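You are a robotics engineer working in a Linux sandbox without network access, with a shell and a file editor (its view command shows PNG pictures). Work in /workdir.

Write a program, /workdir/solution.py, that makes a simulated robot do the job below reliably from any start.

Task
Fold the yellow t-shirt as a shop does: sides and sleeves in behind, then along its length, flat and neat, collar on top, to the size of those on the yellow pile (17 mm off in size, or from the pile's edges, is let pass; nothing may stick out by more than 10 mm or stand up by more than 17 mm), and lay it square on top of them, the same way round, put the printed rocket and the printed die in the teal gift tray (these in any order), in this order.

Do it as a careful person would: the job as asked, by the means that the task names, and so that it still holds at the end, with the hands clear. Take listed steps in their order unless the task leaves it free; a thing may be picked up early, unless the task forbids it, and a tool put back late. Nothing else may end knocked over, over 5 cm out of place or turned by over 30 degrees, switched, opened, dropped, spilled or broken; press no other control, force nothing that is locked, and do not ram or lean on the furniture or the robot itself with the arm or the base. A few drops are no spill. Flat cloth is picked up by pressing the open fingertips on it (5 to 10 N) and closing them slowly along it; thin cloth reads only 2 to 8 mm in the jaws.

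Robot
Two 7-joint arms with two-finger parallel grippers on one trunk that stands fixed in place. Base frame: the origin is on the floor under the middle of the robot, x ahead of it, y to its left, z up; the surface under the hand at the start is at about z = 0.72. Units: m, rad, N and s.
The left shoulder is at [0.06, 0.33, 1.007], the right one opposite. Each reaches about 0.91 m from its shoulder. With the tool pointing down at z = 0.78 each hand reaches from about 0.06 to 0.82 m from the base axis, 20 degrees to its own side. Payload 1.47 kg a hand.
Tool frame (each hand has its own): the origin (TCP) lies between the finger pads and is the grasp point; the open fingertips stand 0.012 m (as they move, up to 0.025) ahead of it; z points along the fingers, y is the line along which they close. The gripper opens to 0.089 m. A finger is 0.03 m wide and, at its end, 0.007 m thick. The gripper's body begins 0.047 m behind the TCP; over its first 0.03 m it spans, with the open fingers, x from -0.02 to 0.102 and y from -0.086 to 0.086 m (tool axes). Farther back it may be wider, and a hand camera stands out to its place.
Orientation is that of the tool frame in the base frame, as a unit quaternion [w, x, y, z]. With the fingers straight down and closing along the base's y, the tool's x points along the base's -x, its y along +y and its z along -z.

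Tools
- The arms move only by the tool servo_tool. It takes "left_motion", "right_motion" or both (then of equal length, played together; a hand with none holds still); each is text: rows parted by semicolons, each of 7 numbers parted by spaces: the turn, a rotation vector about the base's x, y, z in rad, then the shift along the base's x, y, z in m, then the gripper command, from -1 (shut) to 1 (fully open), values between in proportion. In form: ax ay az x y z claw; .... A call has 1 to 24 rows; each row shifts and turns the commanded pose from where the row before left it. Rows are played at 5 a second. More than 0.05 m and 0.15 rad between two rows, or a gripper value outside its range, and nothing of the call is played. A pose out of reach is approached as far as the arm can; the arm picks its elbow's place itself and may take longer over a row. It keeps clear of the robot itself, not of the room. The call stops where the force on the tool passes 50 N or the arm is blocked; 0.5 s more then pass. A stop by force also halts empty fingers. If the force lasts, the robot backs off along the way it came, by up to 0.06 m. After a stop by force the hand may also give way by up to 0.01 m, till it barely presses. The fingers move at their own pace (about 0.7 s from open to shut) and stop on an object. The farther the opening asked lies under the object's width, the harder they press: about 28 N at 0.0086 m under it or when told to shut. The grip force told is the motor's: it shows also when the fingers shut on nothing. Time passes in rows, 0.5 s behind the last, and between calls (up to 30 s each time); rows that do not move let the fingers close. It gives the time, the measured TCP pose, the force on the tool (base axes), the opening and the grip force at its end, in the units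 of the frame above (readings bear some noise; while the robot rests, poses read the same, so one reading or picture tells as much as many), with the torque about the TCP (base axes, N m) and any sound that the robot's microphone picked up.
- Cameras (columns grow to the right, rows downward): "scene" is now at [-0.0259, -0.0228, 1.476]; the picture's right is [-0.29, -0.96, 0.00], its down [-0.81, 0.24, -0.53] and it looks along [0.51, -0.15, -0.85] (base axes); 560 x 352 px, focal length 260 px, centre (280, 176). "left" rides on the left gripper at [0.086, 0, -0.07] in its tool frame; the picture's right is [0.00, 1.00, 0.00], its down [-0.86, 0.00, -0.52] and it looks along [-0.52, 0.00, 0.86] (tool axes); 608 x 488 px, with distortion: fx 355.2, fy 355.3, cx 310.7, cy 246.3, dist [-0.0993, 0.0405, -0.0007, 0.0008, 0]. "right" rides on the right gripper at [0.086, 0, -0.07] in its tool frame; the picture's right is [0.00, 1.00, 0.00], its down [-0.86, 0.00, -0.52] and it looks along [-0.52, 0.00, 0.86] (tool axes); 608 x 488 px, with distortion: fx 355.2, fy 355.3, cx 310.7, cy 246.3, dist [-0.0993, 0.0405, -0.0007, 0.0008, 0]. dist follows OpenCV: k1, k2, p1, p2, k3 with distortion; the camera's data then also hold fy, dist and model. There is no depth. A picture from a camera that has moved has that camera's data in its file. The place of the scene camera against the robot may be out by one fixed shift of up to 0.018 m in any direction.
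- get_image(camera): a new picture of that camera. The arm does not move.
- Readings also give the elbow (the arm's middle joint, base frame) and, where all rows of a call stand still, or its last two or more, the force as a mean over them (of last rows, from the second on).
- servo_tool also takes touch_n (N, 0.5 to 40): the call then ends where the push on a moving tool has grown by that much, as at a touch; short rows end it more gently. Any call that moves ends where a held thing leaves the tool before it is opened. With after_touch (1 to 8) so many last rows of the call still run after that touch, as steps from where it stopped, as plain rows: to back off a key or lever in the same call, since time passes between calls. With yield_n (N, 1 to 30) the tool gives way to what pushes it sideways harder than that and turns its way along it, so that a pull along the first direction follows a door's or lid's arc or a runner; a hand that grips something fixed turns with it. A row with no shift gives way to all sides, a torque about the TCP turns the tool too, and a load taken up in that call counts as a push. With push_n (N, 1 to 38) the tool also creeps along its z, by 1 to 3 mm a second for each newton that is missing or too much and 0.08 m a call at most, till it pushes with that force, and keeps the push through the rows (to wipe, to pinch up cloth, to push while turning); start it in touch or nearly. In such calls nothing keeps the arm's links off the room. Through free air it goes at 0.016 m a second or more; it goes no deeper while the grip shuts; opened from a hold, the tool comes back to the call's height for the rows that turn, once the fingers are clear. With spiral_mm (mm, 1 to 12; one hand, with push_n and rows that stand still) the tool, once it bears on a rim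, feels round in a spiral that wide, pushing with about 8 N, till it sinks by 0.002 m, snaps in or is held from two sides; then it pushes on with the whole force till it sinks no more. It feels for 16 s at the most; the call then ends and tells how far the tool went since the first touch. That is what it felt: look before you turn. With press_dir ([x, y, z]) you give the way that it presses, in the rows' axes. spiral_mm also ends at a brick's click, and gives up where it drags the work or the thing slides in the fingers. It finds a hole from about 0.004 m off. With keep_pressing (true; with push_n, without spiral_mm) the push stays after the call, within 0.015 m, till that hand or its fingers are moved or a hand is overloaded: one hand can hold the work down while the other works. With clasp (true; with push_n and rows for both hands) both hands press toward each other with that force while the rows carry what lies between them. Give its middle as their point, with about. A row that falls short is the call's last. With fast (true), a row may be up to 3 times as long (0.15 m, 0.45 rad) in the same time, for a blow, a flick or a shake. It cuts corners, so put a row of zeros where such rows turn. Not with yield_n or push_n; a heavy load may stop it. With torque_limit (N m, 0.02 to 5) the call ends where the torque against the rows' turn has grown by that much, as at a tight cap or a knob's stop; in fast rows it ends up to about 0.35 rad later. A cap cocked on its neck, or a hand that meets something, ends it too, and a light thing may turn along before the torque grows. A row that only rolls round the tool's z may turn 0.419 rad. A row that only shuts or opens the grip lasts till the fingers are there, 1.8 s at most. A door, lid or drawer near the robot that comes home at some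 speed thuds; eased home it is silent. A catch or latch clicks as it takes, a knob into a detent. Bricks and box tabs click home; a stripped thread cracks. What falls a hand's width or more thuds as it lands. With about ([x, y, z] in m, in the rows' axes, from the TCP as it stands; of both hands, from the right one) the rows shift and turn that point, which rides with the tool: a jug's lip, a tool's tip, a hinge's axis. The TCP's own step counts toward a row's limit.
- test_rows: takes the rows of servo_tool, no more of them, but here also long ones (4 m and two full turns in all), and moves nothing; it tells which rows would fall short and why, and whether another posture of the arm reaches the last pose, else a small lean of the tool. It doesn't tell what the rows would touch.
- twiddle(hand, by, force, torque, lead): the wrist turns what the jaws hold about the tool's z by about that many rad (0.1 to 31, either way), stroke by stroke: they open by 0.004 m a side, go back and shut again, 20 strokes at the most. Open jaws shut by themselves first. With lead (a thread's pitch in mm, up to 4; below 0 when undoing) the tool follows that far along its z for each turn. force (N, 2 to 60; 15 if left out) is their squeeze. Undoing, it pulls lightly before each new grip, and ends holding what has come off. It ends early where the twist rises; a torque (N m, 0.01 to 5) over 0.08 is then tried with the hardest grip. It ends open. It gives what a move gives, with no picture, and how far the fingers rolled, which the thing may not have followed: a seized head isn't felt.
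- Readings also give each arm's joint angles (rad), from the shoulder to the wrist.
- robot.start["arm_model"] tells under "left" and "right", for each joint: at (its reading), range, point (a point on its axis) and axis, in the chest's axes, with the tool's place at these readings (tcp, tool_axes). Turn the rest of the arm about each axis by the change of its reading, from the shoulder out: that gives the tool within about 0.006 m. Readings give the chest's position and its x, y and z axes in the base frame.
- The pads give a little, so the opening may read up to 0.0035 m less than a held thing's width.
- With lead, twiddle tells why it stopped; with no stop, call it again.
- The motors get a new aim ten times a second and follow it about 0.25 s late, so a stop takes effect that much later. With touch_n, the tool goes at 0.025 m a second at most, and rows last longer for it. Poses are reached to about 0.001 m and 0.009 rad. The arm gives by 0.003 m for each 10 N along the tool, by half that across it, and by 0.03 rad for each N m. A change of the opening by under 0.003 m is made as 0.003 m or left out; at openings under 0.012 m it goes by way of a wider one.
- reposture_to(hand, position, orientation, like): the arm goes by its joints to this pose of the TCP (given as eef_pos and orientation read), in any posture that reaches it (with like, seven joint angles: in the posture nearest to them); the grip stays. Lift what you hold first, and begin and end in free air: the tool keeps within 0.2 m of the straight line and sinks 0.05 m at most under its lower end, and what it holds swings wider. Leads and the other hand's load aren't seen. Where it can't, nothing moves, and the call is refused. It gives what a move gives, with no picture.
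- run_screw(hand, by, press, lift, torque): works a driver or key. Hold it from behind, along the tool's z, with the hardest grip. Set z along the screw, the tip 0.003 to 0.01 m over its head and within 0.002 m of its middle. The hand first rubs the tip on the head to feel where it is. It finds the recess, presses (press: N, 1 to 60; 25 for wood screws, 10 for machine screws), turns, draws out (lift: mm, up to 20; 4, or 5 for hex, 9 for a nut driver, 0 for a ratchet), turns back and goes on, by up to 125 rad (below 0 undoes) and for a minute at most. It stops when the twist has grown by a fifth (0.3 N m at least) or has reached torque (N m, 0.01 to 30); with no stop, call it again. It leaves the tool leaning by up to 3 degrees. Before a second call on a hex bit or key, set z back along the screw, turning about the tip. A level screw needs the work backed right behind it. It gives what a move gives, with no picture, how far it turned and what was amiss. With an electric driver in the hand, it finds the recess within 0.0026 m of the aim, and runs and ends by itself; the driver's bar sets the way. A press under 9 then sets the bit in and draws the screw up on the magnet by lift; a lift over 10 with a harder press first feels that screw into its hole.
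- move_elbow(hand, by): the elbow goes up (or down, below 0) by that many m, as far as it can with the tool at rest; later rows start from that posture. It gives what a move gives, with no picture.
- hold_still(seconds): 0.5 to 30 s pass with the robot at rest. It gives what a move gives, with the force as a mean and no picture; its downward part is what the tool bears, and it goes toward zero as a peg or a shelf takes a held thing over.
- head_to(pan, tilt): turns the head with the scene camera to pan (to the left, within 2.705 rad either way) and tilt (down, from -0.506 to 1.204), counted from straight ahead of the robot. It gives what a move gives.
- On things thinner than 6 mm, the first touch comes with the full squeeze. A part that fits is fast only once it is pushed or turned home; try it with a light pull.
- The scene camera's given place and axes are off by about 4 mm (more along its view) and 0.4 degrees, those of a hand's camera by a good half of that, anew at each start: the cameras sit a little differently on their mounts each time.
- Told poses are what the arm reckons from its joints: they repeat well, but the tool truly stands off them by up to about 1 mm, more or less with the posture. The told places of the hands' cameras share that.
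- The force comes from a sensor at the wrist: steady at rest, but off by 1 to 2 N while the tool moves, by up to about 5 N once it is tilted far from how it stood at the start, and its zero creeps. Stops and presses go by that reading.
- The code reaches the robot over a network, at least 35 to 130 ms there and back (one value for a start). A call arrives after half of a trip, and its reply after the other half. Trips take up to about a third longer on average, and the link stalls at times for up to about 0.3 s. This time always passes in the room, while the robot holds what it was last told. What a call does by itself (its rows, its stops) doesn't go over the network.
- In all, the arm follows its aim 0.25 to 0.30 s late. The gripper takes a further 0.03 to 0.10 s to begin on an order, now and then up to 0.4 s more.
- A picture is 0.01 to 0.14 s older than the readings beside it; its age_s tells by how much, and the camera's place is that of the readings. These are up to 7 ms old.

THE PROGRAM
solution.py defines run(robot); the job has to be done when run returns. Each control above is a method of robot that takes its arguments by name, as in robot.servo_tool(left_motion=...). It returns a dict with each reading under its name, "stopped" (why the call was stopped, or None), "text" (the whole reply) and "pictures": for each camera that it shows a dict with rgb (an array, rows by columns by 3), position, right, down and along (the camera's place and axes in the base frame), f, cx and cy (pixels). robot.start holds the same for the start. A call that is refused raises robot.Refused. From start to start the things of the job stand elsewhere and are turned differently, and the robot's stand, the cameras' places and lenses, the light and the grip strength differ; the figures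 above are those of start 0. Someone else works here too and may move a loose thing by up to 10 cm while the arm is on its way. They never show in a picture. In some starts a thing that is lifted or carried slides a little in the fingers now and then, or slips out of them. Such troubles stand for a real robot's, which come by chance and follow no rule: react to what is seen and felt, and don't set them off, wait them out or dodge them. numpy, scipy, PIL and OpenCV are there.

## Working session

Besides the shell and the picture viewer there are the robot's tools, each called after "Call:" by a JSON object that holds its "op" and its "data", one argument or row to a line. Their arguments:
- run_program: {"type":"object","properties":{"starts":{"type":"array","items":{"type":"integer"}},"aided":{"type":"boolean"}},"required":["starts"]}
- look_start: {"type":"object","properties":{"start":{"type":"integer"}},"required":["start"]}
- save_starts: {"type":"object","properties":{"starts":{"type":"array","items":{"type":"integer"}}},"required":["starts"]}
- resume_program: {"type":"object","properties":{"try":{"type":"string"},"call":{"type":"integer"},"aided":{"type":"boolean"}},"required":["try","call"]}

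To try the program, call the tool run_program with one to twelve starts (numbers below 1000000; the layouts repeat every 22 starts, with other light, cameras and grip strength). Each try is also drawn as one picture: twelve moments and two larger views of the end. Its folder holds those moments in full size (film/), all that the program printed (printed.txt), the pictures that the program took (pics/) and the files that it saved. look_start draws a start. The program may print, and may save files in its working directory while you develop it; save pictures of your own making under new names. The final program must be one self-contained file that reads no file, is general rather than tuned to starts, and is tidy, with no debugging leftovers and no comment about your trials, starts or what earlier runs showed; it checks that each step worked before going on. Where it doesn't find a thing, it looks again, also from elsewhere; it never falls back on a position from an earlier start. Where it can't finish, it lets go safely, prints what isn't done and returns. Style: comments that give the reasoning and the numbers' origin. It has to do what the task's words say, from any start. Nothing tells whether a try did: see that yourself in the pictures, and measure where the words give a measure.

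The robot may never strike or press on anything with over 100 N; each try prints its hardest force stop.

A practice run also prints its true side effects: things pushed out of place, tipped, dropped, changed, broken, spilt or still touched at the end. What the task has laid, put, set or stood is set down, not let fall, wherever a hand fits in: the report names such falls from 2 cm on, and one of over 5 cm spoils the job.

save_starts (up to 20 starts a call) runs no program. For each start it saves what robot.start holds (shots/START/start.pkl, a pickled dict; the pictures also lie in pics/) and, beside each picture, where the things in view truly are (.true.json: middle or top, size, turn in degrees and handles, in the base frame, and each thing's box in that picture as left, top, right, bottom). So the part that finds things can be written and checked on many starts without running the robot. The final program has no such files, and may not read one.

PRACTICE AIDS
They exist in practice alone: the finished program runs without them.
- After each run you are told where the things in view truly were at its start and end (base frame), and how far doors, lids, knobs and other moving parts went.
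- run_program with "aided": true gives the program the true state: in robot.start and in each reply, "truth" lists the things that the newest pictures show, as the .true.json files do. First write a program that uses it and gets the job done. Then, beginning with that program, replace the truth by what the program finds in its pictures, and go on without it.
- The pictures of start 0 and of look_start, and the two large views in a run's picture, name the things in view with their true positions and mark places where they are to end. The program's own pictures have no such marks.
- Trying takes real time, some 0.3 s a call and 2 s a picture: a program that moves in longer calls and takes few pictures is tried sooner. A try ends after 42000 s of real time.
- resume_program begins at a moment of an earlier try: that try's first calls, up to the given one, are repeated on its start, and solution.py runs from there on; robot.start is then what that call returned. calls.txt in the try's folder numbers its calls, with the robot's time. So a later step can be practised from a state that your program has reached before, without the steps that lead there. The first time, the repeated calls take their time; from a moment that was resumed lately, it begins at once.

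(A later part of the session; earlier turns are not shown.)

```bash
cd /workdir; cat src/c_steps.py
```

```text
# -------------------------------------------------------------------------------- the table

WIDTH = 0.186               # of the folded shirt: as the pile's, which is 0.189 by 0.229
PILE_TOP = 0.042
ROOM = {'pile': 0.025, 'die': 0.035, 'tray': 0.035, 'rocket': 0.06}     # kept free round the cloth
P = dict(line=0.095, d2=0.022, t2=0.1, rel2=0.3, d3=0.022, t3=0.1, drag3=0.14, h3=0.17, rel3=0.0, short3=0.009,
         d4=0.03, t4=0.3, rel4=0.0, ahead4=0.012, run4=0.01, back='push', pat=0, in3=0.019, in4=0.02)


class Layout:
    """Where everything lies, from four pictures by the hands' cameras."""

    def __init__(self, rig):
        for height, aside in ((0.52, 0.33), (0.56, 0.24), (0.48, 0.42)):
            shots = []
            for x, tilt in ((0.48, 0.2), (0.66, 0.5)):
                rig.travel({hand: camera_pose(hand, vec(x, aside * np.sign(SHOULDER[hand][1])), height, 0, tilt)
                            for hand in HANDS})
                shots += [rig.picture(hand) for hand in HANDS]
            if self.take_from(shots) and self.pile.mean(0)[1] > 0:
                rig.set_mirror(-int(rig.mirror[1]))
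                for shot in shots:
                    shot.update({name: shot[name] * (1, -1, 1) for name in ('position', 'right', 'down', 'along')})
            if self.take_from(shots):
                return
        raise Trouble('the spread shirt and the pile were not both found')

    def take_from(self, shots):
        outlines = sorted(yellow_map(shots, 0.004), key=area_of, reverse=True)
        # Spread out, the shirt covers four times what a folded one does.
        if len(outlines) < 2 or not 0.015 < area_of(outlines[1]) < 0.5 * area_of(outlines[0]):
            return False
        self.shirt = FlatShirt(outlines[0])
        near = outlines[1].mean(0)
        self.pile = max(yellow_map(shots, PILE_TOP / 2), key=lambda outline: depth_inside(outline, near))
        self.things = {name: best_sighting(shots, name) for name in THINGS}
        return True

    def obstacles(self):
        return {name: outline for name, outline in {**self.things, 'pile': self.pile}.items() if outline is not None}


def strain(hand, xy, height=0.0):
    """By how much the place lies outside what the hand reaches with its fingers straight down."""
    distance = wrist_distance(hand, pose(xy, height, 0))
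    return max(0.0, distance - WRIST_FARTHEST, WRIST_NEAREST + 0.02 - distance)


def plan_place(shape, obstacles, collar_inner):
    """Where to lay the turned shirt: the middle of its fold line, and that line's way outward.

    `shape` is its outline, along and across that line. It must keep clear of the other things,
    and lie so that the inner hand reaches the grips that follow.
    """
    cell, corner = 0.002, vec(-0.5, -0.3)
    free = cv2.fillPoly(np.ones((500, 500), np.uint8), [((shape - corner) / cell).astype(np.int32)], 0)
    clearance = cell * (cv2.distanceTransform(free, cv2.DIST_L2, 5) - cv2.distanceTransform(1 - free, cv2.DIST_L2, 5))
    inner_end = shape[:, 0].min()
    second_grip = shape[np.argmax(shape[:, 1])] if collar_inner else shape[np.argmax(shape @ (-1, 1))]

    def crowding(middle, along):
        total = 0.0
        for name, outline in obstacles.items():
            local = (outline[::3] - middle) @ np.stack([along, left_of(along)], 1)
            column, row = np.clip((local - corner) / cell, 0, 499).astype(int).T
            total += max(0.0, ROOM[name] - clearance[row, column].min())
        return total

    def cost(place):
        middle, along = place

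        def at(s, t):
            return middle + along * s + left_of(along) * t
        return (20 * crowding(middle, along) + strain(INNER, at(*second_grip)) + strain(INNER, at(0, WIDTH - 0.02))
                + strain(OUTER, at(-inner_end, -0.04)) + strain(OUTER, at(0, 0.02))
                + 0.4 * abs(at(inner_end, WIDTH / 2)[1] - 0.04) + 0.06 * abs(along[0]) + 0.1 * abs(middle[0] - 0.35))

    best = min(((vec(x, y), unit(np.radians(angle))) for x in np.arange(0.33, 0.42, 0.015)
                for y in np.arange(-0.34, -0.1, 0.008) for angle in range(-100, -74, 5)), key=cost)
    return *best, crowding(*best)


# ------------------------------------------------------------------------------- pinching cloth

class Grip:
    """A pinch: one fingertip stays on the cloth at `anchor`, the other gathers `width` of cloth
    toward it, going the way `toward`. A tilt sets the gathering finger lower than the other."""

    def __init__(self, hand, anchor, toward, width, camera, tilt=0.0, thickness=0.004, lean=(0, 0)):
        self.toward, self.width, self.tilt = toward, width, tilt
        gap = width / np.cos(tilt)
        xy = anchor - toward * width / 2
        # It starts 3 mm over what either finger meets first; a finger's end is 7 mm thick.
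        height = 0.003 + max(thickness - gap / 2 * np.sin(tilt), (gap / 2 + 0.007) * np.sin(tilt))
        q = pose(xy, height, yaw_for(hand, xy, camera), toward * tilt + lean, gap)
        # Leaning along the fingertips' edge keeps both of them on the cloth.
        self.pose = within_reach(hand, q, left_of(toward))
        self.pose[2] += 0.015 * abs(self.pose[4:6] @ left_of(toward))

    def closed(self, q, part=1.0):
        travel = (self.width / 2 - 0.001) * part
        return shifted(q, self.toward * travel, up=travel * np.tan(self.tilt), gap=0)


def edge_grip(hand, edge, inward, depth, camera, **more):
    """A grip on an edge: the gathering finger starts on the table, 12 mm off it, and takes all layers."""
    return Grip(hand, edge + inward * depth, inward, depth + 0.012, camera, **more)


def hover(rig, grips):
    """Brings the hands over their grips; each comes in from its own side."""
    beside = {hand: shifted(grip.pose, (0, 0.1 * np.sign(SHOULDER[hand][1])), height=0.14)
              for hand, grip in grips.items()}
    rig.travel(beside)
    rig.move({hand: [within_reach(hand, shifted(grip.pose, height=0.11)), shifted(grip.pose, up=0.05)]
              for hand, grip in grips.items()})
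    rig.aim_at_measured(*grips)


def pinch(rig, grips):
    """Presses with 7 N and closes slowly, then lifts a little. Raises Trouble unless every hand holds."""
    rig.move({hand: grip.pose for hand, grip in grips.items()}, step=0.03)
    rig.move({hand: shifted(rig.aim[hand], up=-0.0005) for hand in grips}, rows=2, push_n=7)
    closing = {hand: [rig.aim[hand] + (grip.closed(rig.aim[hand], 0.95) - rig.aim[hand]) * i / 4 for i in range(1, 5)]
               + [grip.closed(rig.aim[hand], part) for part in (0.975, 1.0)] for hand, grip in grips.items()}
    rig.move(closing, push_n=7)
    rig.move({hand: shifted(rig.aim[hand], up=0.025) for hand in grips}, step=0.015)
    if not all(rig.holds(hand) for hand in grips):
        rig.move({hand: shifted(rig.aim[hand], up=-0.017) for hand in grips}, step=0.015)
        let_go(rig, {hand: -grip.toward for hand, grip in grips.items()})
        raise Missed('a pinch took no cloth')


class Missed(Trouble):
    """The cloth wasn't taken and lies as it did: the step can be tried again."""


def let_go(rig, ways):
    """Opens 25 mm and draws off low, so that the finger behind strokes the pinched edge down."""
    rig.move({hand: [shifted(rig.aim[hand], up=0.001 * i, gap=0.025 * i / 3) for i in (1, 2, 3)]
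              + [within_reach(hand, shifted(rig.aim[hand], way * 0.035, up=0.02, gap=0.025))]
              for hand, way in ways.items()}, step=0.022)
    rig.rise(*ways)


def carry(rig, paths, **options):
    rig.move({hand: [within_reach(hand, q) for q in path] for hand, path in paths.items()}, **options)
    if not all(rig.holds(hand) for hand in paths):
        raise Trouble('the cloth slipped from the fingers')


class Pair:
    """Both hands as one: they keep their distance, and their yaw against the line between them."""

    def __init__(self, rig):
        inner, outer = rig.aim[INNER], rig.aim[OUTER]
        self.middle, self.half = (inner[:2] + outer[:2]) / 2, norm(outer[:2] - inner[:2]) / 2
        self.angle = azimuth(outer[:2] - inner[:2])
        self.yaws = {INNER: inner[3], OUTER: outer[3]}

    def paths(self, *stations):
        """Each station: middle, height, angle of the line from the inner hand to the outer, lean, splay."""
        return {hand: [pose(middle + sign * self.half * unit(angle), height, self.yaws[hand] + wrap(angle - self.angle),
                            lean - sign * splay * unit(angle)) for middle, height, angle, lean, splay in stations]
                for hand, sign in ((INNER, -1), (OUTER, 1))}


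NO_LEAN = vec(0, 0)


# ---------------------------------------------------------------------------------- the folds

def take_fold_line(rig, shirt, points):
    """Pinches the spread shirt at both points. If the far one is out of reach, or the arms would
    meet there, the inner hand first draws the shirt nearer by its own."""
    def grip(hand, point):
        return Grip(hand, point - 0.02 * shirt.inward, -shirt.inward, 0.04, azimuth(shirt.axis))

    def seen_at(hand, point, guess):
        patch = shirt.outline[np.linalg.norm(shirt.outline - point, axis=1) < 0.11]
        rig.travel({hand: camera_pose(hand, point + guess - vec(0.02, 0), 0.34, 0, 0.5)})
        outline = yellow_outline(rig.picture(hand), shirt.centre + guess, 0.004)
        shift, misfit = shift_onto(patch, outline, guess)
        if misfit > 0.012:
            raise Trouble('the shirt does not lie flat where it is to be pinched')
        return point + shift

    grips = {hand: grip(hand, point) for hand, point in points.items()}
    if strain(OUTER, points[OUTER]) < 0.02 and points[INNER][1] > -0.135:
        hover(rig, grips)
        pinch(rig, grips)
        return
    rig.travel({OUTER: shifted(rig.parked(OUTER), (0, -0.1))})
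    hover(rig, {INNER: grips[INNER]})
    pinch(rig, {INNER: grips[INNER]})
    draw = vec(0, 0)
    while strain(OUTER, points[OUTER] + draw) > 0 and (points[INNER] + draw)[0] > 0.30:
        draw -= 0.005 * shirt.axis
    # The wrist leans to its own side, out from under the other forearm.
    lean = vec(0, -np.clip((-0.08 - points[INNER][1]) * 4, 0, 0.6))
    carry(rig, {INNER: [shifted(rig.aim[INNER], draw, height=0.02, lean=lean)]}, step=0.025)
    far = {OUTER: grip(OUTER, seen_at(OUTER, points[OUTER], draw))}
    hover(rig, far)
    pinch(rig, far)


def turn_over(rig, layout):
    """Lays the shirt on its face with the first side folded onto its back; gives its middle and
    its way outward."""
    shirt = layout.shirt
    line = shirt.middle + P['line']
    near, far = span(shirt.outline, shirt.axis, line)
    points = {INNER: shirt.axis * (near + 0.02) + shirt.inward * line,
              OUTER: shirt.axis * (far - 0.02) + shirt.inward * line}
    across = line - shirt.outline @ shirt.inward
    hang = across.max()
    # On the folded side the hands need 0.07 to draw off.
    shape = np.stack([shirt.outline @ shirt.axis - (near + far) / 2, np.where(across > 0, across, -0.07)], 1)
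    middle, along, crowding = plan_place(shape, layout.obstacles(), not shirt.collar_far)
    say('PLAN', middle, np.degrees(azimuth(along)), 'crowding', crowding, 'hang', hang)
    away, angle = left_of(along), azimuth(along)

    take_fold_line(rig, shirt, points)
    pair = Pair(rig)
    end = middle - 0.018 * away      # the fold comes to lie that far behind the fingertips
    top = end + away * (hang + 0.036)
    carry(rig, pair.paths((pair.middle, 0.05, pair.angle, NO_LEAN, 0),
                          (pair.middle + 0.25 * (top - pair.middle) + (0, -0.03), hang, -0.6, vec(0.25, -0.1), 0),
                          (top, hang - 0.014, angle, 0.7 * away, 0)))
    # Coming down at 45 degrees lays the cloth out behind the hands, neither dragged nor heaped.
    carry(rig, pair.paths((end + 0.03 * away, 0.03, angle, NO_LEAN, 0), (end + 0.015 * away, 0.02, angle, NO_LEAN, 0),
                          (end, 0.013, angle, NO_LEAN, 0)))
    let_go(rig, {hand: -away for hand in HANDS})
    return middle, along


def fit_side(outline, along, first, last, side):
    """The near (0) or far (1) side of the cloth between two places along it: a point and its way."""
    away = left_of(along)
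    s = np.linspace(first, last, 12)
    t = [span(outline, away, -at)[side] for at in s]
    slope, start = np.polyfit(s, t, 1)
    return along * s.mean() + away * (start + slope * s.mean()), unit(azimuth(along) + np.arctan(slope))


def arc(q, end, height, rise, lean):
    """Half a turn of a flap: from q up by `rise` and over to `end`."""
    path = []
    for angle in np.linspace(0, PI, 9)[1:]:
        part = (1 - np.cos(angle)) / 2
        path.append(shifted(q, (end - q[:2]) * part, up=(height - q[2]) * part + rise * abs(np.sin(angle)) ** 0.8,
                            lean=q[4:6] + (lean - q[4:6]) * part))
    return path


def fold_second_side(rig, middle, along, collar_inner):
    """Turns the far side and its sleeve over the back, by the hem's corner and the sleeve's tip."""
    centre = middle + left_of(along) * 0.16
    outline = yellow_outline(rig.look(centre + vec(-0.01, 0), 0.5, heading=azimuth(left_of(along))), centre, 0.007)
    s = outline @ along
    fold, along = fit_side(outline, along, s.min() + 0.06, s.max() - 0.06, 0)
    away = left_of(along)
    to_hem = along if collar_inner else -along
    hem = span(outline, to_hem, (fold + away * 0.21) @ left_of(to_hem), 0.01)[1]
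    corner = to_hem * (hem - 0.017) + away * span(outline, away, to_hem * (hem - 0.017) @ left_of(away))[1]
    tip = outline[np.argmax(outline @ away)] + 0.006 * to_hem
    say('OP2', 'fold', fold, np.degrees(azimuth(along)), 'corner', corner, (corner - fold) @ away, 'tip', tip, (tip - fold) @ away)
    if not (0.22 < (corner - fold) @ away < 0.28 and 0.30 < (tip - fold) @ away < 0.38):
        raise Trouble('the turned shirt does not lie flat')
    hem_hand, sleeve_hand = (OUTER, INNER) if collar_inner else (INNER, OUTER)
    # The cameras face each other: that way the last joints stay in the middle of their range.
    camera = {INNER: azimuth(along), OUTER: azimuth(-along)}
    grips = {hem_hand: edge_grip(hem_hand, corner, -away, P['d2'], camera[hem_hand], tilt=P['t2']),
             sleeve_hand: edge_grip(sleeve_hand, tip - 0.002 * away, -away, P['d2'] + 0.002, camera[sleeve_hand], tilt=P['t2'])}
    hover(rig, grips)
    pinch(rig, grips)
    paths = {}
    for hand, slack in ((hem_hand, 0.006), (sleeve_hand, 0.018)):
        q = rig.aim[hand]
        flap = (q[:2] - fold) @ away - WIDTH - 0.003
        paths[hand] = arc(q, q[:2] - away * (2 * flap - slack), 0.016 if hand == hem_hand else 0.022,
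                          0.55 * flap - 0.012, away * P['rel2'])
    carry(rig, paths)
    let_go(rig, {hand: -away for hand in HANDS})
    return fold + away * WIDTH / 2, along


def fold_in_length(rig, middle, along, collar_inner):
    """Turns the inner end over onto the outer one; gives the middle of the result and its way outward."""
    outline = yellow_outline(rig.look(middle + vec(0.01, 0), 0.42, heading=azimuth(left_of(along))), middle, 0.008)
    s = outline @ along
    (near, near_way), (far, far_way) = (fit_side(outline, along, s.min() + 0.05, s.max() - 0.05, side) for side in (0, 1))
    middle, along = (near + far) / 2, unit(azimuth(near_way + far_way))
    away = left_of(along)
    width = (far - near) @ away
    say('OP3', 'middle', middle, np.degrees(azimuth(along)), 'width', width, 'taper', np.degrees(azimuth(far_way) - azimuth(near_way)), 'len', np.ptp(s))
    sides = span(outline, away, -(s.min() + 0.045))
    lanes = {INNER: sides[1] - P['in3'], OUTER: sides[0] + P['in3']}
    edges = {hand: along * span(outline, along, lane)[0] + away * lane for hand, lane in lanes.items()}
    camera = {INNER: azimuth(away), OUTER: azimuth(-away)}
    grips = {hand: edge_grip(hand, edges[hand], along, P['d3'], camera[hand], tilt=P['t3'], thickness=0.008)
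             for hand in HANDS}
    hover(rig, grips)
    pinch(rig, grips)
    pair = Pair(rig)
    start, angle = pair.middle, pair.angle

    def station(ahead, height, lean=0.0, splay=0.0, base=start):
        return base + along * ahead, height, angle, along * lean, splay

    # Drawing the shirt inward first brings its outer end within the inner hand's reach.
    carry(rig, pair.paths(station(-0.01, 0.07), station(-0.06, 0.135, 0, 0.1), station(-P['drag3'], P['h3'], 0, 0.15)), step=0.035)
    carry(rig, pair.paths(station(-0.09, 0.215, 0, 0.1), station(0.0, 0.2), station(0.1, 0.11)), step=0.04)
    goal = start + along * 0.2
    outline = yellow_outline(rig.picture(INNER), goal - along * 0.04, 0.008)
    other = yellow_outline(rig.picture(OUTER), goal - along * 0.04, 0.008)
    ends = [span(o, along, start @ away + t)[1] for o, t in ((outline, 0.072), (other, -0.072))]
    sides = (span(other, away, -(np.mean(ends) - 0.04))[0], span(outline, away, -(np.mean(ends) - 0.04))[1])
    say('OP3 outer end', ends, 'nominal', goal @ along, 'sides', sides, 'hands', start @ away)
    goal = along * (np.mean(ends) - P['short3']) + away * np.mean(sides)
    carry(rig, pair.paths(station(-0.03, 0.05, -P['rel3'] / 2, 0, goal), station(0, 0.026, -P['rel3'], 0, goal)), step=0.03)
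    let_go(rig, {hand: along for hand in HANDS})
    return goal - along * 0.1, along


# ----------------------------------------------------------------------------------- the pile

def see_pile(rig, near, height=PILE_TOP - 0.008):
    """The pile from straight above, where its sides add nothing to its outline."""
    for _ in range(3):
        shot = rig.look(near, 0.38, heading=azimuth(near - SHOULDER[OUTER]), tilt=0.45)
        pile = Pile(shot, near, height)
        if norm(pile.middle - near) < 0.025:
            break
        near = pile.middle
    say('PILE', pile.middle, np.degrees(azimuth(pile.collar)), pile.length, pile.width, 'print', (pile.print - pile.middle) @ pile.collar, (pile.print - pile.middle) @ left_of(pile.collar))
    return pile


def plan_station(pile, obstacles):
    """Where the pile is to stand for the laying: its middle and the way of its collar."""
    facing = np.sign(pile.collar[0])

    def cost(place):
        middle, axis = place
        gaps = abs((obstacles - middle) @ np.stack([axis, left_of(axis)], 1)) - (pile.length / 2, pile.width / 2)
        total = 20 * max(0.0, 0.025 - gaps.max(1).min())
        for end, height in ((facing, 0.26), (-facing, 0.06)):
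            total += strain(INNER, middle + axis * 0.115 * end + left_of(axis) * 0.075, height) * (1 if height < 0.1 else 0.4)
            total += strain(OUTER, middle + axis * 0.15 * end - left_of(axis) * 0.075, height) * (1 if height < 0.1 else 0.4)
        return total + 0.08 * abs(wrap(azimuth(axis * facing) - azimuth(pile.collar))) + 0.03 * norm(middle - pile.middle)

    middle, axis = min(((vec(x, y), unit(np.radians(angle))) for x in np.arange(0.42, 0.53, 0.02)
                        for y in np.arange(-0.46, -0.26, 0.008) for angle in range(-10, 26, 5)), key=cost)
    return middle, axis * facing


def draw_pile(rig, pile, middle, collar, top=PILE_TOP, force=8):
    """Slides the pile with the open fingertips pressed on its top: cloth holds better on cloth and
    on the pads than on the table. Gives where it then stands."""
    turn = wrap(azimuth(collar) - azimuth(pile.collar))
    heading = azimuth((pile.middle + middle) / 2 - SHOULDER[OUTER]) - turn / 2
    touching = top - (TIP_NARROW - TIP_WIDE)
    q = within_reach(OUTER, pose(pile.middle, touching + 0.012, yaw_for(OUTER, pile.middle, heading), gap=OPEN))
    rig.travel({OUTER: q})
    rig.move({OUTER: q})
    if not rig.move({OUTER: shifted(q, up=-0.045)}, step=0.01, touch_n=2):
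        raise Trouble('the top of the pile was not felt')
    rig.move({OUTER: shifted(rig.aim[OUTER], up=-0.0005)}, rows=2, push_n=force)
    way = middle - pile.middle
    # The pads and the arm give by some 6 mm before the pile follows.
    rig.move({OUTER: shifted(rig.aim[OUTER], way * (1 + 0.006 / max(norm(way), 0.006)), turn=turn)},
             step=0.022, rows=abs(turn) / 0.05 + 1, push_n=force)
    rig.rise(OUTER, to=0.15)


def push_pile(rig, middle, way, half, distance, turn):
    """Pushes the pile at its foot with both open fingers, `distance` along `way`, turning it on the
    way. `half` is from its middle to the pushed side. Gives where the fingertips ended."""
    def pusher(part, back=0.0):
        heading = unit(azimuth(way) + turn * part)
        centre = middle + unit(azimuth(way) + turn * part / 2) * distance * part
        # The fingers lead with their tips, which keeps the hand off the shirt on top. 15 mm is half
        # a finger's width; the height leaves 5 mm under the lower corner of the tips.
        lean = 0.3 if way @ (middle - SHOULDER[OUTER]) > 0 else 0.1
        return pose(centre - heading * (half + 0.015 + back), 0.005 + 0.015 * lean - (TIP_NARROW - TIP_WIDE),
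                    yaw + turn * part, heading * lean, OPEN)

    ahead = azimuth(way) + turn / 2
    if np.cos(ahead - azimuth(middle - SHOULDER[OUTER])) < -0.5:
        ahead += PI
    yaw = yaw_for(OUTER, middle, ahead) - turn / 2
    start = within_reach(OUTER, pusher(0, 0.03), way)
    rig.travel({OUTER: start})
    rig.move({OUTER: start}, step=0.03)
    rig.move({OUTER: [within_reach(OUTER, q, way) for q in [pusher(0, 0.012)] + [pusher(i / 4) for i in range(5)]
                      + [pusher(1, 0.02)]]}, step=0.02)
    rig.rise(OUTER, to=0.15)


def return_pile(rig, pile, home):
    """Pushes the pile back to where it stood: along its length, then outward."""
    stack = PILE_TOP + 0.012
    for _ in range(3):
        turn = wrap(azimuth(home.collar) - azimuth(pile.collar))
        rest = home.middle - pile.middle
        if norm(rest) < 0.008:
            break
        if P['back'] != 'push':
            draw_pile(rig, pile, home.middle, home.collar, PILE_TOP + 0.03, P['back'])
            pile = see_pile(rig, home.middle, stack)
            continue
        # Each push takes the share of the turn that its length is of the whole way.
        share = 0.5
        for _ in range(5):
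            chords = np.stack([unit(azimuth(pile.collar) + turn * share / 2),
                               left_of(unit(azimuth(pile.collar) + turn * (1 + share) / 2))], 1)
            lengthwise, sideways = np.linalg.solve(chords, rest)
            share = abs(lengthwise) / (abs(lengthwise) + abs(sideways))
        if norm(rest) < 0.05:
            turn = 0.0
        middle, collar = pile.middle, pile.collar
        if abs(lengthwise) > 0.005:
            push_pile(rig, middle, collar * np.sign(lengthwise), home.length / 2 + 0.003, abs(lengthwise), turn * share)
            middle, collar = middle + chords[:, 0] * lengthwise, unit(azimuth(collar) + turn * share)
        if abs(sideways) > 0.005:
            push_pile(rig, middle, left_of(collar) * np.sign(sideways), home.width / 2 + 0.003, abs(sideways), turn * (1 - share))
        pile = see_pile(rig, home.middle, stack)
    return pile


def see_package(rig, middle, along):
    outline = yellow_outline(rig.look(middle + vec(0.02, 0), 0.36, heading=azimuth(left_of(along)), tilt=0.4), middle, 0.015)
    box = box_of(outline, along)
    say('PACKAGE', box[0], np.degrees(azimuth(box[1])), box[2:], 'fill', area_of(outline) / box[2] / box[3])
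    return outline, box


def lay_on_pile(rig, outline, box, pile):
    """Lifts the folded shirt by the corners of its fold and lays it on the pile, collar first."""
    _, along, length, _ = box
    away = left_of(along)
    sides = span(outline, away, -((outline @ along).min() + 0.025))
    lanes = {INNER: sides[0] + P['in4'], OUTER: sides[1] - P['in4']}
    edges = {hand: along * span(outline, along, lane)[0] + away * lane for hand, lane in lanes.items()}
    camera = {INNER: azimuth(-away), OUTER: azimuth(away)}
    for splay in (0.04, 0.08, 0.12, 0.16, 0.2):
        grips = {hand: edge_grip(hand, edges[hand], along, P['d4'], camera[hand], tilt=P['t4'], thickness=0.018,
                                 lean=away * splay * (1 if hand == INNER else -1)) for hand in HANDS}
        if splay == 0.04:
            rig.travel({hand: shifted(grip.pose, (0, 0.12 * np.sign(SHOULDER[hand][1])), height=0.14)
                        for hand, grip in grips.items()})
        if rig.reaches({hand: [shifted(grip.pose, height=0.11), grip.pose, grip.closed(grip.pose)]
                        for hand, grip in grips.items()}):
            break
    hover(rig, grips)
    pinch(rig, grips)
    pair = Pair(rig)
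    hang = length - 0.6 * P['d4']
    way = -pile.collar
    angle = azimuth(left_of(pile.collar) * -np.sign(pile.collar[0]))
    end = pile.middle + way * (length / 2 - P['ahead4'])
    top = end - way * (hang + P['run4'])
    lifted = pair.middle + along * 0.09
    clear = PILE_TOP + hang + 0.035
    carry(rig, pair.paths((pair.middle + along * 0.01, 0.08, pair.angle, along * 0.1, 0.15),
                          (lifted, clear - 0.03, pair.angle - 0.2, NO_LEAN, 0.15),
                          ((lifted + top) / 2, clear, (pair.angle + angle) / 2 - 0.2, NO_LEAN, 0.08),
                          (top, clear, angle, NO_LEAN, 0.03)), step=0.035)
    rig.picture(OUTER)
    carry(rig, pair.paths((top + way * 0.005, PILE_TOP + hang + 0.005, angle, NO_LEAN, 0),
                          (top + way * hang * 0.55, PILE_TOP + hang * 0.6, angle, NO_LEAN, 0),
                          (end - way * 0.03, PILE_TOP + 0.055, angle, -way * P['rel4'] / 2, 0),
                          (end, PILE_TOP + 0.018, angle, -way * P['rel4'], 0)), step=0.03)
    rig.picture(OUTER)
    let_go(rig, {hand: way for hand in HANDS})


def attempt(step, *arguments, tries=3):
    for left in range(tries - 1, -1, -1):
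        try:
            return step(*arguments)
        except Missed:
            if not left:
                raise


def shirt_onto_pile(rig):
    layout = Layout(rig)
    say('LAYOUT', 'mirror', rig.mirror[1], 'centre', layout.shirt.centre, np.degrees(azimuth(layout.shirt.axis)), layout.shirt.lopsided, layout.shirt.collar_far,
        {name: outline.mean(0) for name, outline in layout.obstacles().items()})
    collar_inner = not layout.shirt.collar_far
    place = turn_over(rig, layout)
    place = attempt(fold_second_side, rig, *place, collar_inner)
    place = attempt(fold_in_length, rig, *place, collar_inner)
    outline, box = see_package(rig, *place)
    home = see_pile(rig, layout.pile.mean(0))
    station = plan_station(home, outline)
    say('STATION', station)
    draw_pile(rig, home, *station)
    pile = see_pile(rig, station[0])
    lay_on_pile(rig, outline, box, pile)
    stack = see_pile(rig, pile.middle, PILE_TOP + 0.012)
    side_view(rig, pile)
    return_pile(rig, pile, home)
    return layout


def side_view(rig, pile):
    xy = pile.middle + vec(0, 0.26)
    rig.travel({OUTER: pose(xy, 0.13, yaw_for(OUTER, xy, -PI / 2), (0, -0.9), OPEN)})
    rig.move({OUTER: shifted(rig.aim[OUTER], (0, -0.06), height=0.05, lean=(0, -1.25))})
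    rig.picture(OUTER)


def run(robot):
    rig = Rig(robot)
    try:
        layout = shirt_onto_pile(rig)
        for name, outline in layout.things.items():
            rig.look(outline.mean(0), 0.22, INNER, azimuth(outline.mean(0) - SHOULDER[INNER]), 0.45)
    except Trouble as trouble:
        print('Not done:', trouble)
        _tb.print_exc(file=_log)
```

```bash
cd /workdir; cat src/harness.py src/dry.py; for s in 2 7 17 16 11 4; do echo == $s; grep -E "PLAN|LAYOUT|STATION|TEXT|TEST|PILE|File" runs/009_start$s/log.txt | cut -c1-260; done
```

```text
# ======================= debug harness (not part of the final program)
import os as _os, sys as _sys, json as _json, time as _time, traceback as _tb
np.set_printoptions(precision=3, suppress=True, linewidth=170)
START = int(_os.getcwd().split('start')[-1].split('_')[0]) if 'start' in _os.getcwd() else 0
_log = open('log.txt', 'w'); _t0 = _time.time(); _n = [0]
def say(*a): print(*a, file=_log, flush=True)
def _where():
    names = [f.name for f in _tb.extract_stack() if f.filename.endswith('solution.py') and not f.name.startswith(('_', '<')) and f.name not in ('run', 'move', 'picture', 'servo_tool', 'get_image', 'do_job', 'test_rows', 'attempt')]
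    return '.'.join(names)
class _Spy:
    def __init__(s, r): s.r = r; s.start = r.start; s.Refused = r.Refused; s.rig = None
    def __getattr__(s, k): return getattr(s.r, k)
    def servo_tool(s, **k):
        L = s.r.servo_tool(**k)
        extra = [l[:260] for l in L['text'].split('\n') if not l.startswith(('t:', 'left_', 'right_', 'chest', 'head pan', 'left joints', 'right joints', 'truth'))]
        line = '%5.1f %4.0f %s n=%d' % (L['t'], _time.time() - _t0, _where(), len(next(v for v in k.values()).split(';')))
        if s.rig:
            old = s.rig.reading; s.rig.reading = L
            for h in HANDS:
                if s.rig.side[h] + '_motion' in k:
                    line += '\n      %s %s F=%s o=%s g=%s' % (h[0], s.rig.measured(h)[:6], s.rig.read(h, 'contact_force'), s.rig.read(h, 'opening'), s.rig.read(h, 'grasp_force'))
            s.rig.reading = old
        say(line, *(['\n   TEXT', extra] if extra else []))
        return L
    def test_rows(s, **k):
        r = s.r.test_rows(**k); say('TEST', _where(), r['text'][:230].replace('\n', ' ')); return r
    def get_image(s, **k):
        r = s.r.get_image(**k); p = r['pictures'][k['camera']]; _n[0] += 1
        name = 'p%02d_%s' % (_n[0], _where().replace('.look', '').replace('.', '-'))
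        cv2.imwrite(name + '.png', p['rgb'][:, :, ::-1])
        d = {a: np.asarray(v).tolist() for a, v in p.items() if a != 'rgb'}; d['truth'] = r.get('truth')
        d['mirror'] = float(s.rig.mirror[1]) if s.rig else 1
        _json.dump(d, open(name + '.json', 'w'))
        say('PIC', name, *[(t['name'][:8], t.get('centre'), t.get('yaw'), t.get('top_z')) for t in r.get('truth') or [] if 't-shirt' in t['name']])
        return r
_init = Rig.__init__
def _rig_init(self, robot):
    _init(self, robot); robot.rig = self
Rig.__init__ = _rig_init
_run = run
def run(robot):
    _run(_Spy(robot))

# ---- dry run: all motions 0.085 higher, synthetic outlines
_tcp = tcp_of; _meas = Rig.measured; LIFT = [0.0]
def tcp_of(q): return _tcp(q) + vec(0, 0, LIFT[0])
def _m(self, hand, gap=0.0):
    q = _meas(self, hand, gap); q[2] -= LIFT[0]; return q
Rig.measured = _m
_move = Rig.move
def _dry_move(self, paths, step=0.045, rows=1, **o):
    if 'touch_n' in o: return True
    return _move(self, paths, 0.045, 1)
Rig.move = _dry_move
Rig.holds = lambda self, hand: True
S = {}
_plan = plan_place
def plan_place(shape, obstacles, collar_inner):
    m, a, c = _plan(shape, obstacles, collar_inner)
    S['shape'] = shape; S['m'] = m; S['a'] = a
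    return m, a, c
_L = Layout.__init__
def _Li(self, rig):
    _L(self, rig); S['layout'] = self; S['rig'] = rig
    S['home'] = Pile(rig.look(self.pile.mean(0), 0.38, heading=azimuth(self.pile.mean(0) - SHOULDER[OUTER]), tilt=0.45), self.pile.mean(0), 0.034)
    for name, outline in self.things.items():
        if outline is not None: rig.look(outline.mean(0), 0.22, INNER, azimuth(outline.mean(0) - SHOULDER[INNER]), 0.45)
    rig.travel({h: rig.parked(h) for h in HANDS})
    LIFT[0] = 0.075; rig.aim_at_measured(*HANDS)
    Rig.picture = lambda self, hand: None
    global yellow_outline
    yellow_outline = _fake
Layout.__init__ = _Li
def _dense(p): return np.concatenate([np.linspace(a, b, 6, endpoint=False) for a, b in zip(p, np.roll(p, -1, 0))])
def _fake(shot, near, height):
    w = _where(); m, a = S['m'], S['a']; sh = S['shape']
    def at(p): return m + p[:, :1] * a + p[:, 1:] * left_of(a)
    s0 = sh[:, 0].min()
    if 'seen_at' in w: return S['layout'].shirt.outline + near - S['layout'].shirt.centre
    if 'second' in w: return at(np.stack([sh[:, 0], np.maximum(sh[:, 1], 0)], 1))
    if 'fold_in_length' in w and not S.get('strip'):
        S['strip'] = 1; return at(_dense(rectangle(vec(s0 + 0.22, 0.093), unit(0), 0.44, 0.186)))
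    return at(_dense(rectangle(vec(s0 + 0.112, 0.093), unit(0), 0.224, 0.186)))
import copy as _copy
_draw = draw_pile
def draw_pile(rig, pile, middle, collar, *a):
    _draw(rig, pile, middle, collar, *a); S['now'] = (middle, collar)
def see_pile(rig, near, height=0):
    rig.look(near, 0.38, heading=azimuth(near - SHOULDER[OUTER]), tilt=0.45)
    p = _copy.copy(S['home'])
    if 'now' in S and 'return' not in _where(): p.middle, p.collar = S['now']
    return p
== 2
LAYOUT mirror -1.0 centre [ 0.598 -0.104] 0.5 0.0016847798637476981 False {'rocket': array([0.675, 0.377]), 'die': array([0.698, 0.17 ]), 'tray': array([0.495, 0.248]), 'pile': array([ 0.715, -0.48 ])}
PLAN [ 0.33  -0.212] -75.0 crowding 0.0 hang 0.3541638773172672
STATION (array([ 0.42 , -0.308]), array([-0.985, -0.174]))
TEST shirt_onto_pile.lay_on_pile.reaches every row is in reach
   TEXT ['right hand out of reach, approached as far as the arm can: row 4 (row 4: joint 7 at its end (1 is at the shoulder); short by 0.005 m and 0.0 rad)']
   TEXT ['right hand out of reach, approached as far as the arm can: row 1 (row 1: joint 7 at its end (1 is at the shoulder); short by 0.032 m and 0.0 rad)']
   TEXT ['right hand out of reach, approached as far as the arm can: row 1 (row 1: joint 7 at its end (1 is at the shoulder); short by 0.025 m and 0.0 rad)']
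   TEXT ['right hand out of reach, approached as far as the arm can: row 1 (row 1: joint 7 at its end (1 is at the shoulder); short by 0.034 m and 0.017 rad)']
   TEXT ['right hand out of reach, approached as far as the arm can: row 1 (row 1: joint 7 at its end (1 is at the shoulder); short by 0.034 m and 0.0 rad)']
  File "solution.py", line 982, in run
  File "solution.py", line 965, in shirt_onto_pile
  File "solution.py", line 934, in lay_on_pile
    carry(rig, pair.paths((top + way * 0.005, PILE_TOP + hang + 0.005, angle, NO_LEAN, 0),
                          (top + way * hang * 0.55, PILE_TOP + hang * 0.6, angle, NO_LEAN, 0),
                          (end - way * 0.03, PILE_TOP + 0.055, angle, -way * P['rel4'] / 2, 0),
                          (end, PILE_TOP + 0.018, angle, -way * P['rel4'], 0)), step=0.03)
  File "solution.py", line 610, in carry
  File "solution.py", line 1041, in _dry_move
  File "solution.py", line 221, in move
== 7
LAYOUT mirror 1.0 centre [ 0.623 -0.239] -2.2500000000000004 0.001337147142544862 True {'rocket': array([0.439, 0.229]), 'die': array([0.399, 0.004]), 'pile': array([ 0.649, -0.649])}
PLAN [ 0.345 -0.292] -75.0 crowding 0.0 hang 0.34977164001742106
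   TEXT ['left hand out of reach, approached as far as the arm can: row 2 (row 2: the arm would meet the other arm; short by 0.012 m and 0.087 rad)']
   TEXT ['left hand out of reach, approached as far as the arm can: row 1 (row 1: the arm would meet the other arm; short by 0.013 m and 0.087 rad)']
   TEXT ['right hand out of reach, approached as far as the arm can: row 7 (row 7: the arm is stretched; short by 0.017 m and 0.035 rad)']
STATION (array([ 0.44 , -0.404]), array([0.985, 0.174]))
TEST shirt_onto_pile.lay_on_pile.reaches every row is in reach
   TEXT ['left hand out of reach, approached as far as the arm can: row 6 (row 6: the arm would meet the other arm; short by 0.008 m and 0.017 rad)']
   TEXT ['left hand out of reach, approached as far as the arm can: row 2 (row 2: the arm would meet the other arm; short by 0.016 m and 0.017 rad)']
   TEXT ['left hand out of reach, approached as far as the arm can: row 7 (row 7: the arm is stretched; short by 0.015 m and 0.105 rad)']
   TEXT ['left hand out of reach, approached as far as the arm can: row 2 (row 2: the arm is stretched; short by 0.022 m and 0.122 rad)']
   TEXT ['left hand out of reach, approached as far as the arm can: row 1 (row 1: the arm is stretched; short by 0.01 m and 0.052 rad)']
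  File "solution.py", line 982, in run
  File "solution.py", line 965, in shirt_onto_pile
  File "solution.py", line 929, in lay_on_pile
  File "solution.py", line 610, in carry
  File "solution.py", line 1041, in _dry_move
  File "solution.py", line 221, in move
== 17
LAYOUT mirror -1.0 centre [ 0.635 -0.296] -3.5000000000000004 0.0010524936221640558 False {'rocket': array([0.669, 0.063]), 'die': array([ 0.716, -0.013]), 'tray': array([0.449, 0.044]), 'pile': array([ 0.57 , -0.677])}
PLAN [ 0.33  -0.324] -75.0 crowding 0.0 hang 0.34848960486799174
   TEXT ['left hand out of reach, approached as far as the arm can: row 11 (row 11: the arm is stretched; short by 0.021 m and 0.035 rad)']
   TEXT ['left hand out of reach, approached as far as the arm can: row 1 (row 1: the arm is stretched; short by 0.028 m and 0.052 rad)']
STATION (array([ 0.42 , -0.412]), array([-0.966, -0.259]))
TEST shirt_onto_pile.lay_on_pile.reaches every row is in reach
   TEXT ['right hand out of reach, approached as far as the arm can: row 17 (row 17: the arm is stretched; short by 0.011 m and 0.052 rad)']
   TEXT ['right hand out of reach, approached as far as the arm can: row 1 (row 1: the arm is stretched; short by 0.01 m and 0.052 rad)']
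   TEXT ['right hand out of reach, approached as far as the arm can: row 1 (row 1: the arm is stretched; short by 0.019 m and 0.105 rad)']
   TEXT ['right hand out of reach, approached as far as the arm can: row 1 (row 1: joint 7 at its end (1 is at the shoulder); short by 0.018 m and 0.105 rad)']
   TEXT ['right hand out of reach, approached as far as the arm can: row 1 (row 1: joint 7 at its end (1 is at the shoulder); short by 0.017 m and 0.087 rad)']
  File "solution.py", line 982, in run
  File "solution.py", line 965, in shirt_onto_pile
  File "solution.py", line 929, in lay_on_pile
  File "solution.py", line 610, in carry
  File "solution.py", line 1041, in _dry_move
  File "solution.py", line 221, in move
== 16
LAYOUT mirror -1.0 centre [ 0.688 -0.128] -1.0 0.001266591456679562 False {'rocket': array([0.716, 0.191]), 'die': array([0.747, 0.111]), 'tray': array([0.59 , 0.238]), 'pile': array([ 0.634, -0.56 ])}
PLAN [ 0.345 -0.204] -80.0 crowding 0.0 hang 0.353063068743263
   TEXT ['left hand out of reach, approached as far as the arm can: row 9 (row 9: the arm is stretched; short by 0.03 m and 0.052 rad)']
STATION (array([ 0.42 , -0.324]), array([-0.94 , -0.342]))
TEST shirt_onto_pile.lay_on_pile.reaches every row is in reach
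   TEXT ['right hand out of reach, approached as far as the arm can: row 18 (row 18: the arm is stretched; short by 0.025 m and 0.087 rad)']
   TEXT ['right hand out of reach, approached as far as the arm can: row 1 (row 1: the arm is stretched; short by 0.025 m and 0.105 rad)']
   TEXT ['right hand out of reach, approached as far as the arm can: row 1 (row 1: the arm is stretched; short by 0.025 m and 0.105 rad)']
   TEXT ['right hand out of reach, approached as far as the arm can: row 1 (row 1: the arm is stretched; short by 0.025 m and 0.105 rad)']
   TEXT ['right hand out of reach, approached as far as the arm can: row 1 (row 1: the arm is stretched; short by 0.025 m and 0.105 rad)']
  File "solution.py", line 982, in run
  File "solution.py", line 965, in shirt_onto_pile
  File "solution.py", line 929, in lay_on_pile
  File "solution.py", line 610, in carry
  File "solution.py", line 1041, in _dry_move
  File "solution.py", line 221, in move
== 11
LAYOUT mirror 1.0 centre [ 0.544 -0.204] 0.25 0.0018325743167393951 True {'rocket': array([0.32 , 0.073]), 'die': array([0.424, 0.037]), 'tray': array([0.605, 0.187]), 'pile': array([ 0.632, -0.608])}
PLAN [ 0.345 -0.252] -80.0 crowding 0.0 hang 0.35160695245294377
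   TEXT ['right hand out of reach, approached as far as the arm can: row 9 (row 9: the arm is stretched; short by 0.032 m and 0.07 rad)']
STATION (array([ 0.46 , -0.372]), array([0.985, 0.174]))
TEST shirt_onto_pile.lay_on_pile.reaches every row is in reach
   TEXT ['left hand out of reach, approached as far as the arm can: row 17 (row 17: joint 7 at its end (1 is at the shoulder); short by 0.022 m and 0.105 rad)']
   TEXT ['left hand out of reach, approached as far as the arm can: row 1 (row 1: joint 7 at its end (1 is at the shoulder); short by 0.02 m and 0.105 rad)']
   TEXT ['left hand out of reach, approached as far as the arm can: row 1 (row 1: joint 7 at its end (1 is at the shoulder); short by 0.017 m and 0.087 rad)']
   TEXT ['left hand out of reach, approached as far as the arm can: row 1 (row 1: joint 7 at its end (1 is at the shoulder); short by 0.014 m and 0.07 rad)']
   TEXT ['left hand out of reach, approached as far as the arm can: row 1 (row 1: joint 7 at its end (1 is at the shoulder); short by 0.011 m and 0.052 rad)']
  File "solution.py", line 982, in run
  File "solution.py", line 965, in shirt_onto_pile
  File "solution.py", line 929, in lay_on_pile
  File "solution.py", line 610, in carry
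  File "solution.py", line 1041, in _dry_move
  File "solution.py", line 221, in move
== 4
LAYOUT mirror -1.0 centre [ 0.612 -0.275] -3.5000000000000004 0.0009721083589511935 False {'rocket': array([0.644, 0.047]), 'die': array([ 0.669, -0.046]), 'tray': array([0.532, 0.116]), 'pile': array([ 0.6  , -0.695])}
PLAN [ 0.33 -0.3 ] -75.0 crowding 0.00023720413 hang 0.34976878432181885
   TEXT ['left hand out of reach, approached as far as the arm can: row 10 (row 10: the arm is stretched; short by 0.03 m and 0.052 rad)']
   TEXT ['left hand out of reach, approached as far as the arm can: row 1 (row 1: the arm is stretched; short by 0.028 m and 0.052 rad)']
STATION (array([ 0.42 , -0.388]), array([-0.966, -0.259]))
TEST shirt_onto_pile.lay_on_pile.reaches every row is in reach
   TEXT ['right hand out of reach, approached as far as the arm can: row 5 (row 5: joint 1 at its end (1 is at the shoulder); short by 0.014 m and 0.017 rad)']
   TEXT ['right hand out of reach, approached as far as the arm can: row 1 (row 1: joint 1 at its end (1 is at the shoulder); short by 0.018 m and 0.035 rad)']
   TEXT ['right hand out of reach, approached as far as the arm can: row 1 (row 1: joint 1 at its end (1 is at the shoulder); short by 0.037 m and 0.052 rad)']
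   TEXT ['right hand out of reach, approached as far as the arm can: row 1 (row 1: joint 1 at its end (1 is at the shoulder); short by 0.03 m and 0.105 rad)']
   TEXT ['right hand out of reach, approached as far as the arm can: row 1 (row 1: joint 1 at its end (1 is at the shoulder); short by 0.021 m and 0.105 rad)']
  File "solution.py", line 982, in run
  File "solution.py", line 965, in shirt_onto_pile
  File "solution.py", line 929, in lay_on_pile
  File "solution.py", line 610, in carry
  File "solution.py", line 1041, in _dry_move
  File "solution.py", line 221, in move
```

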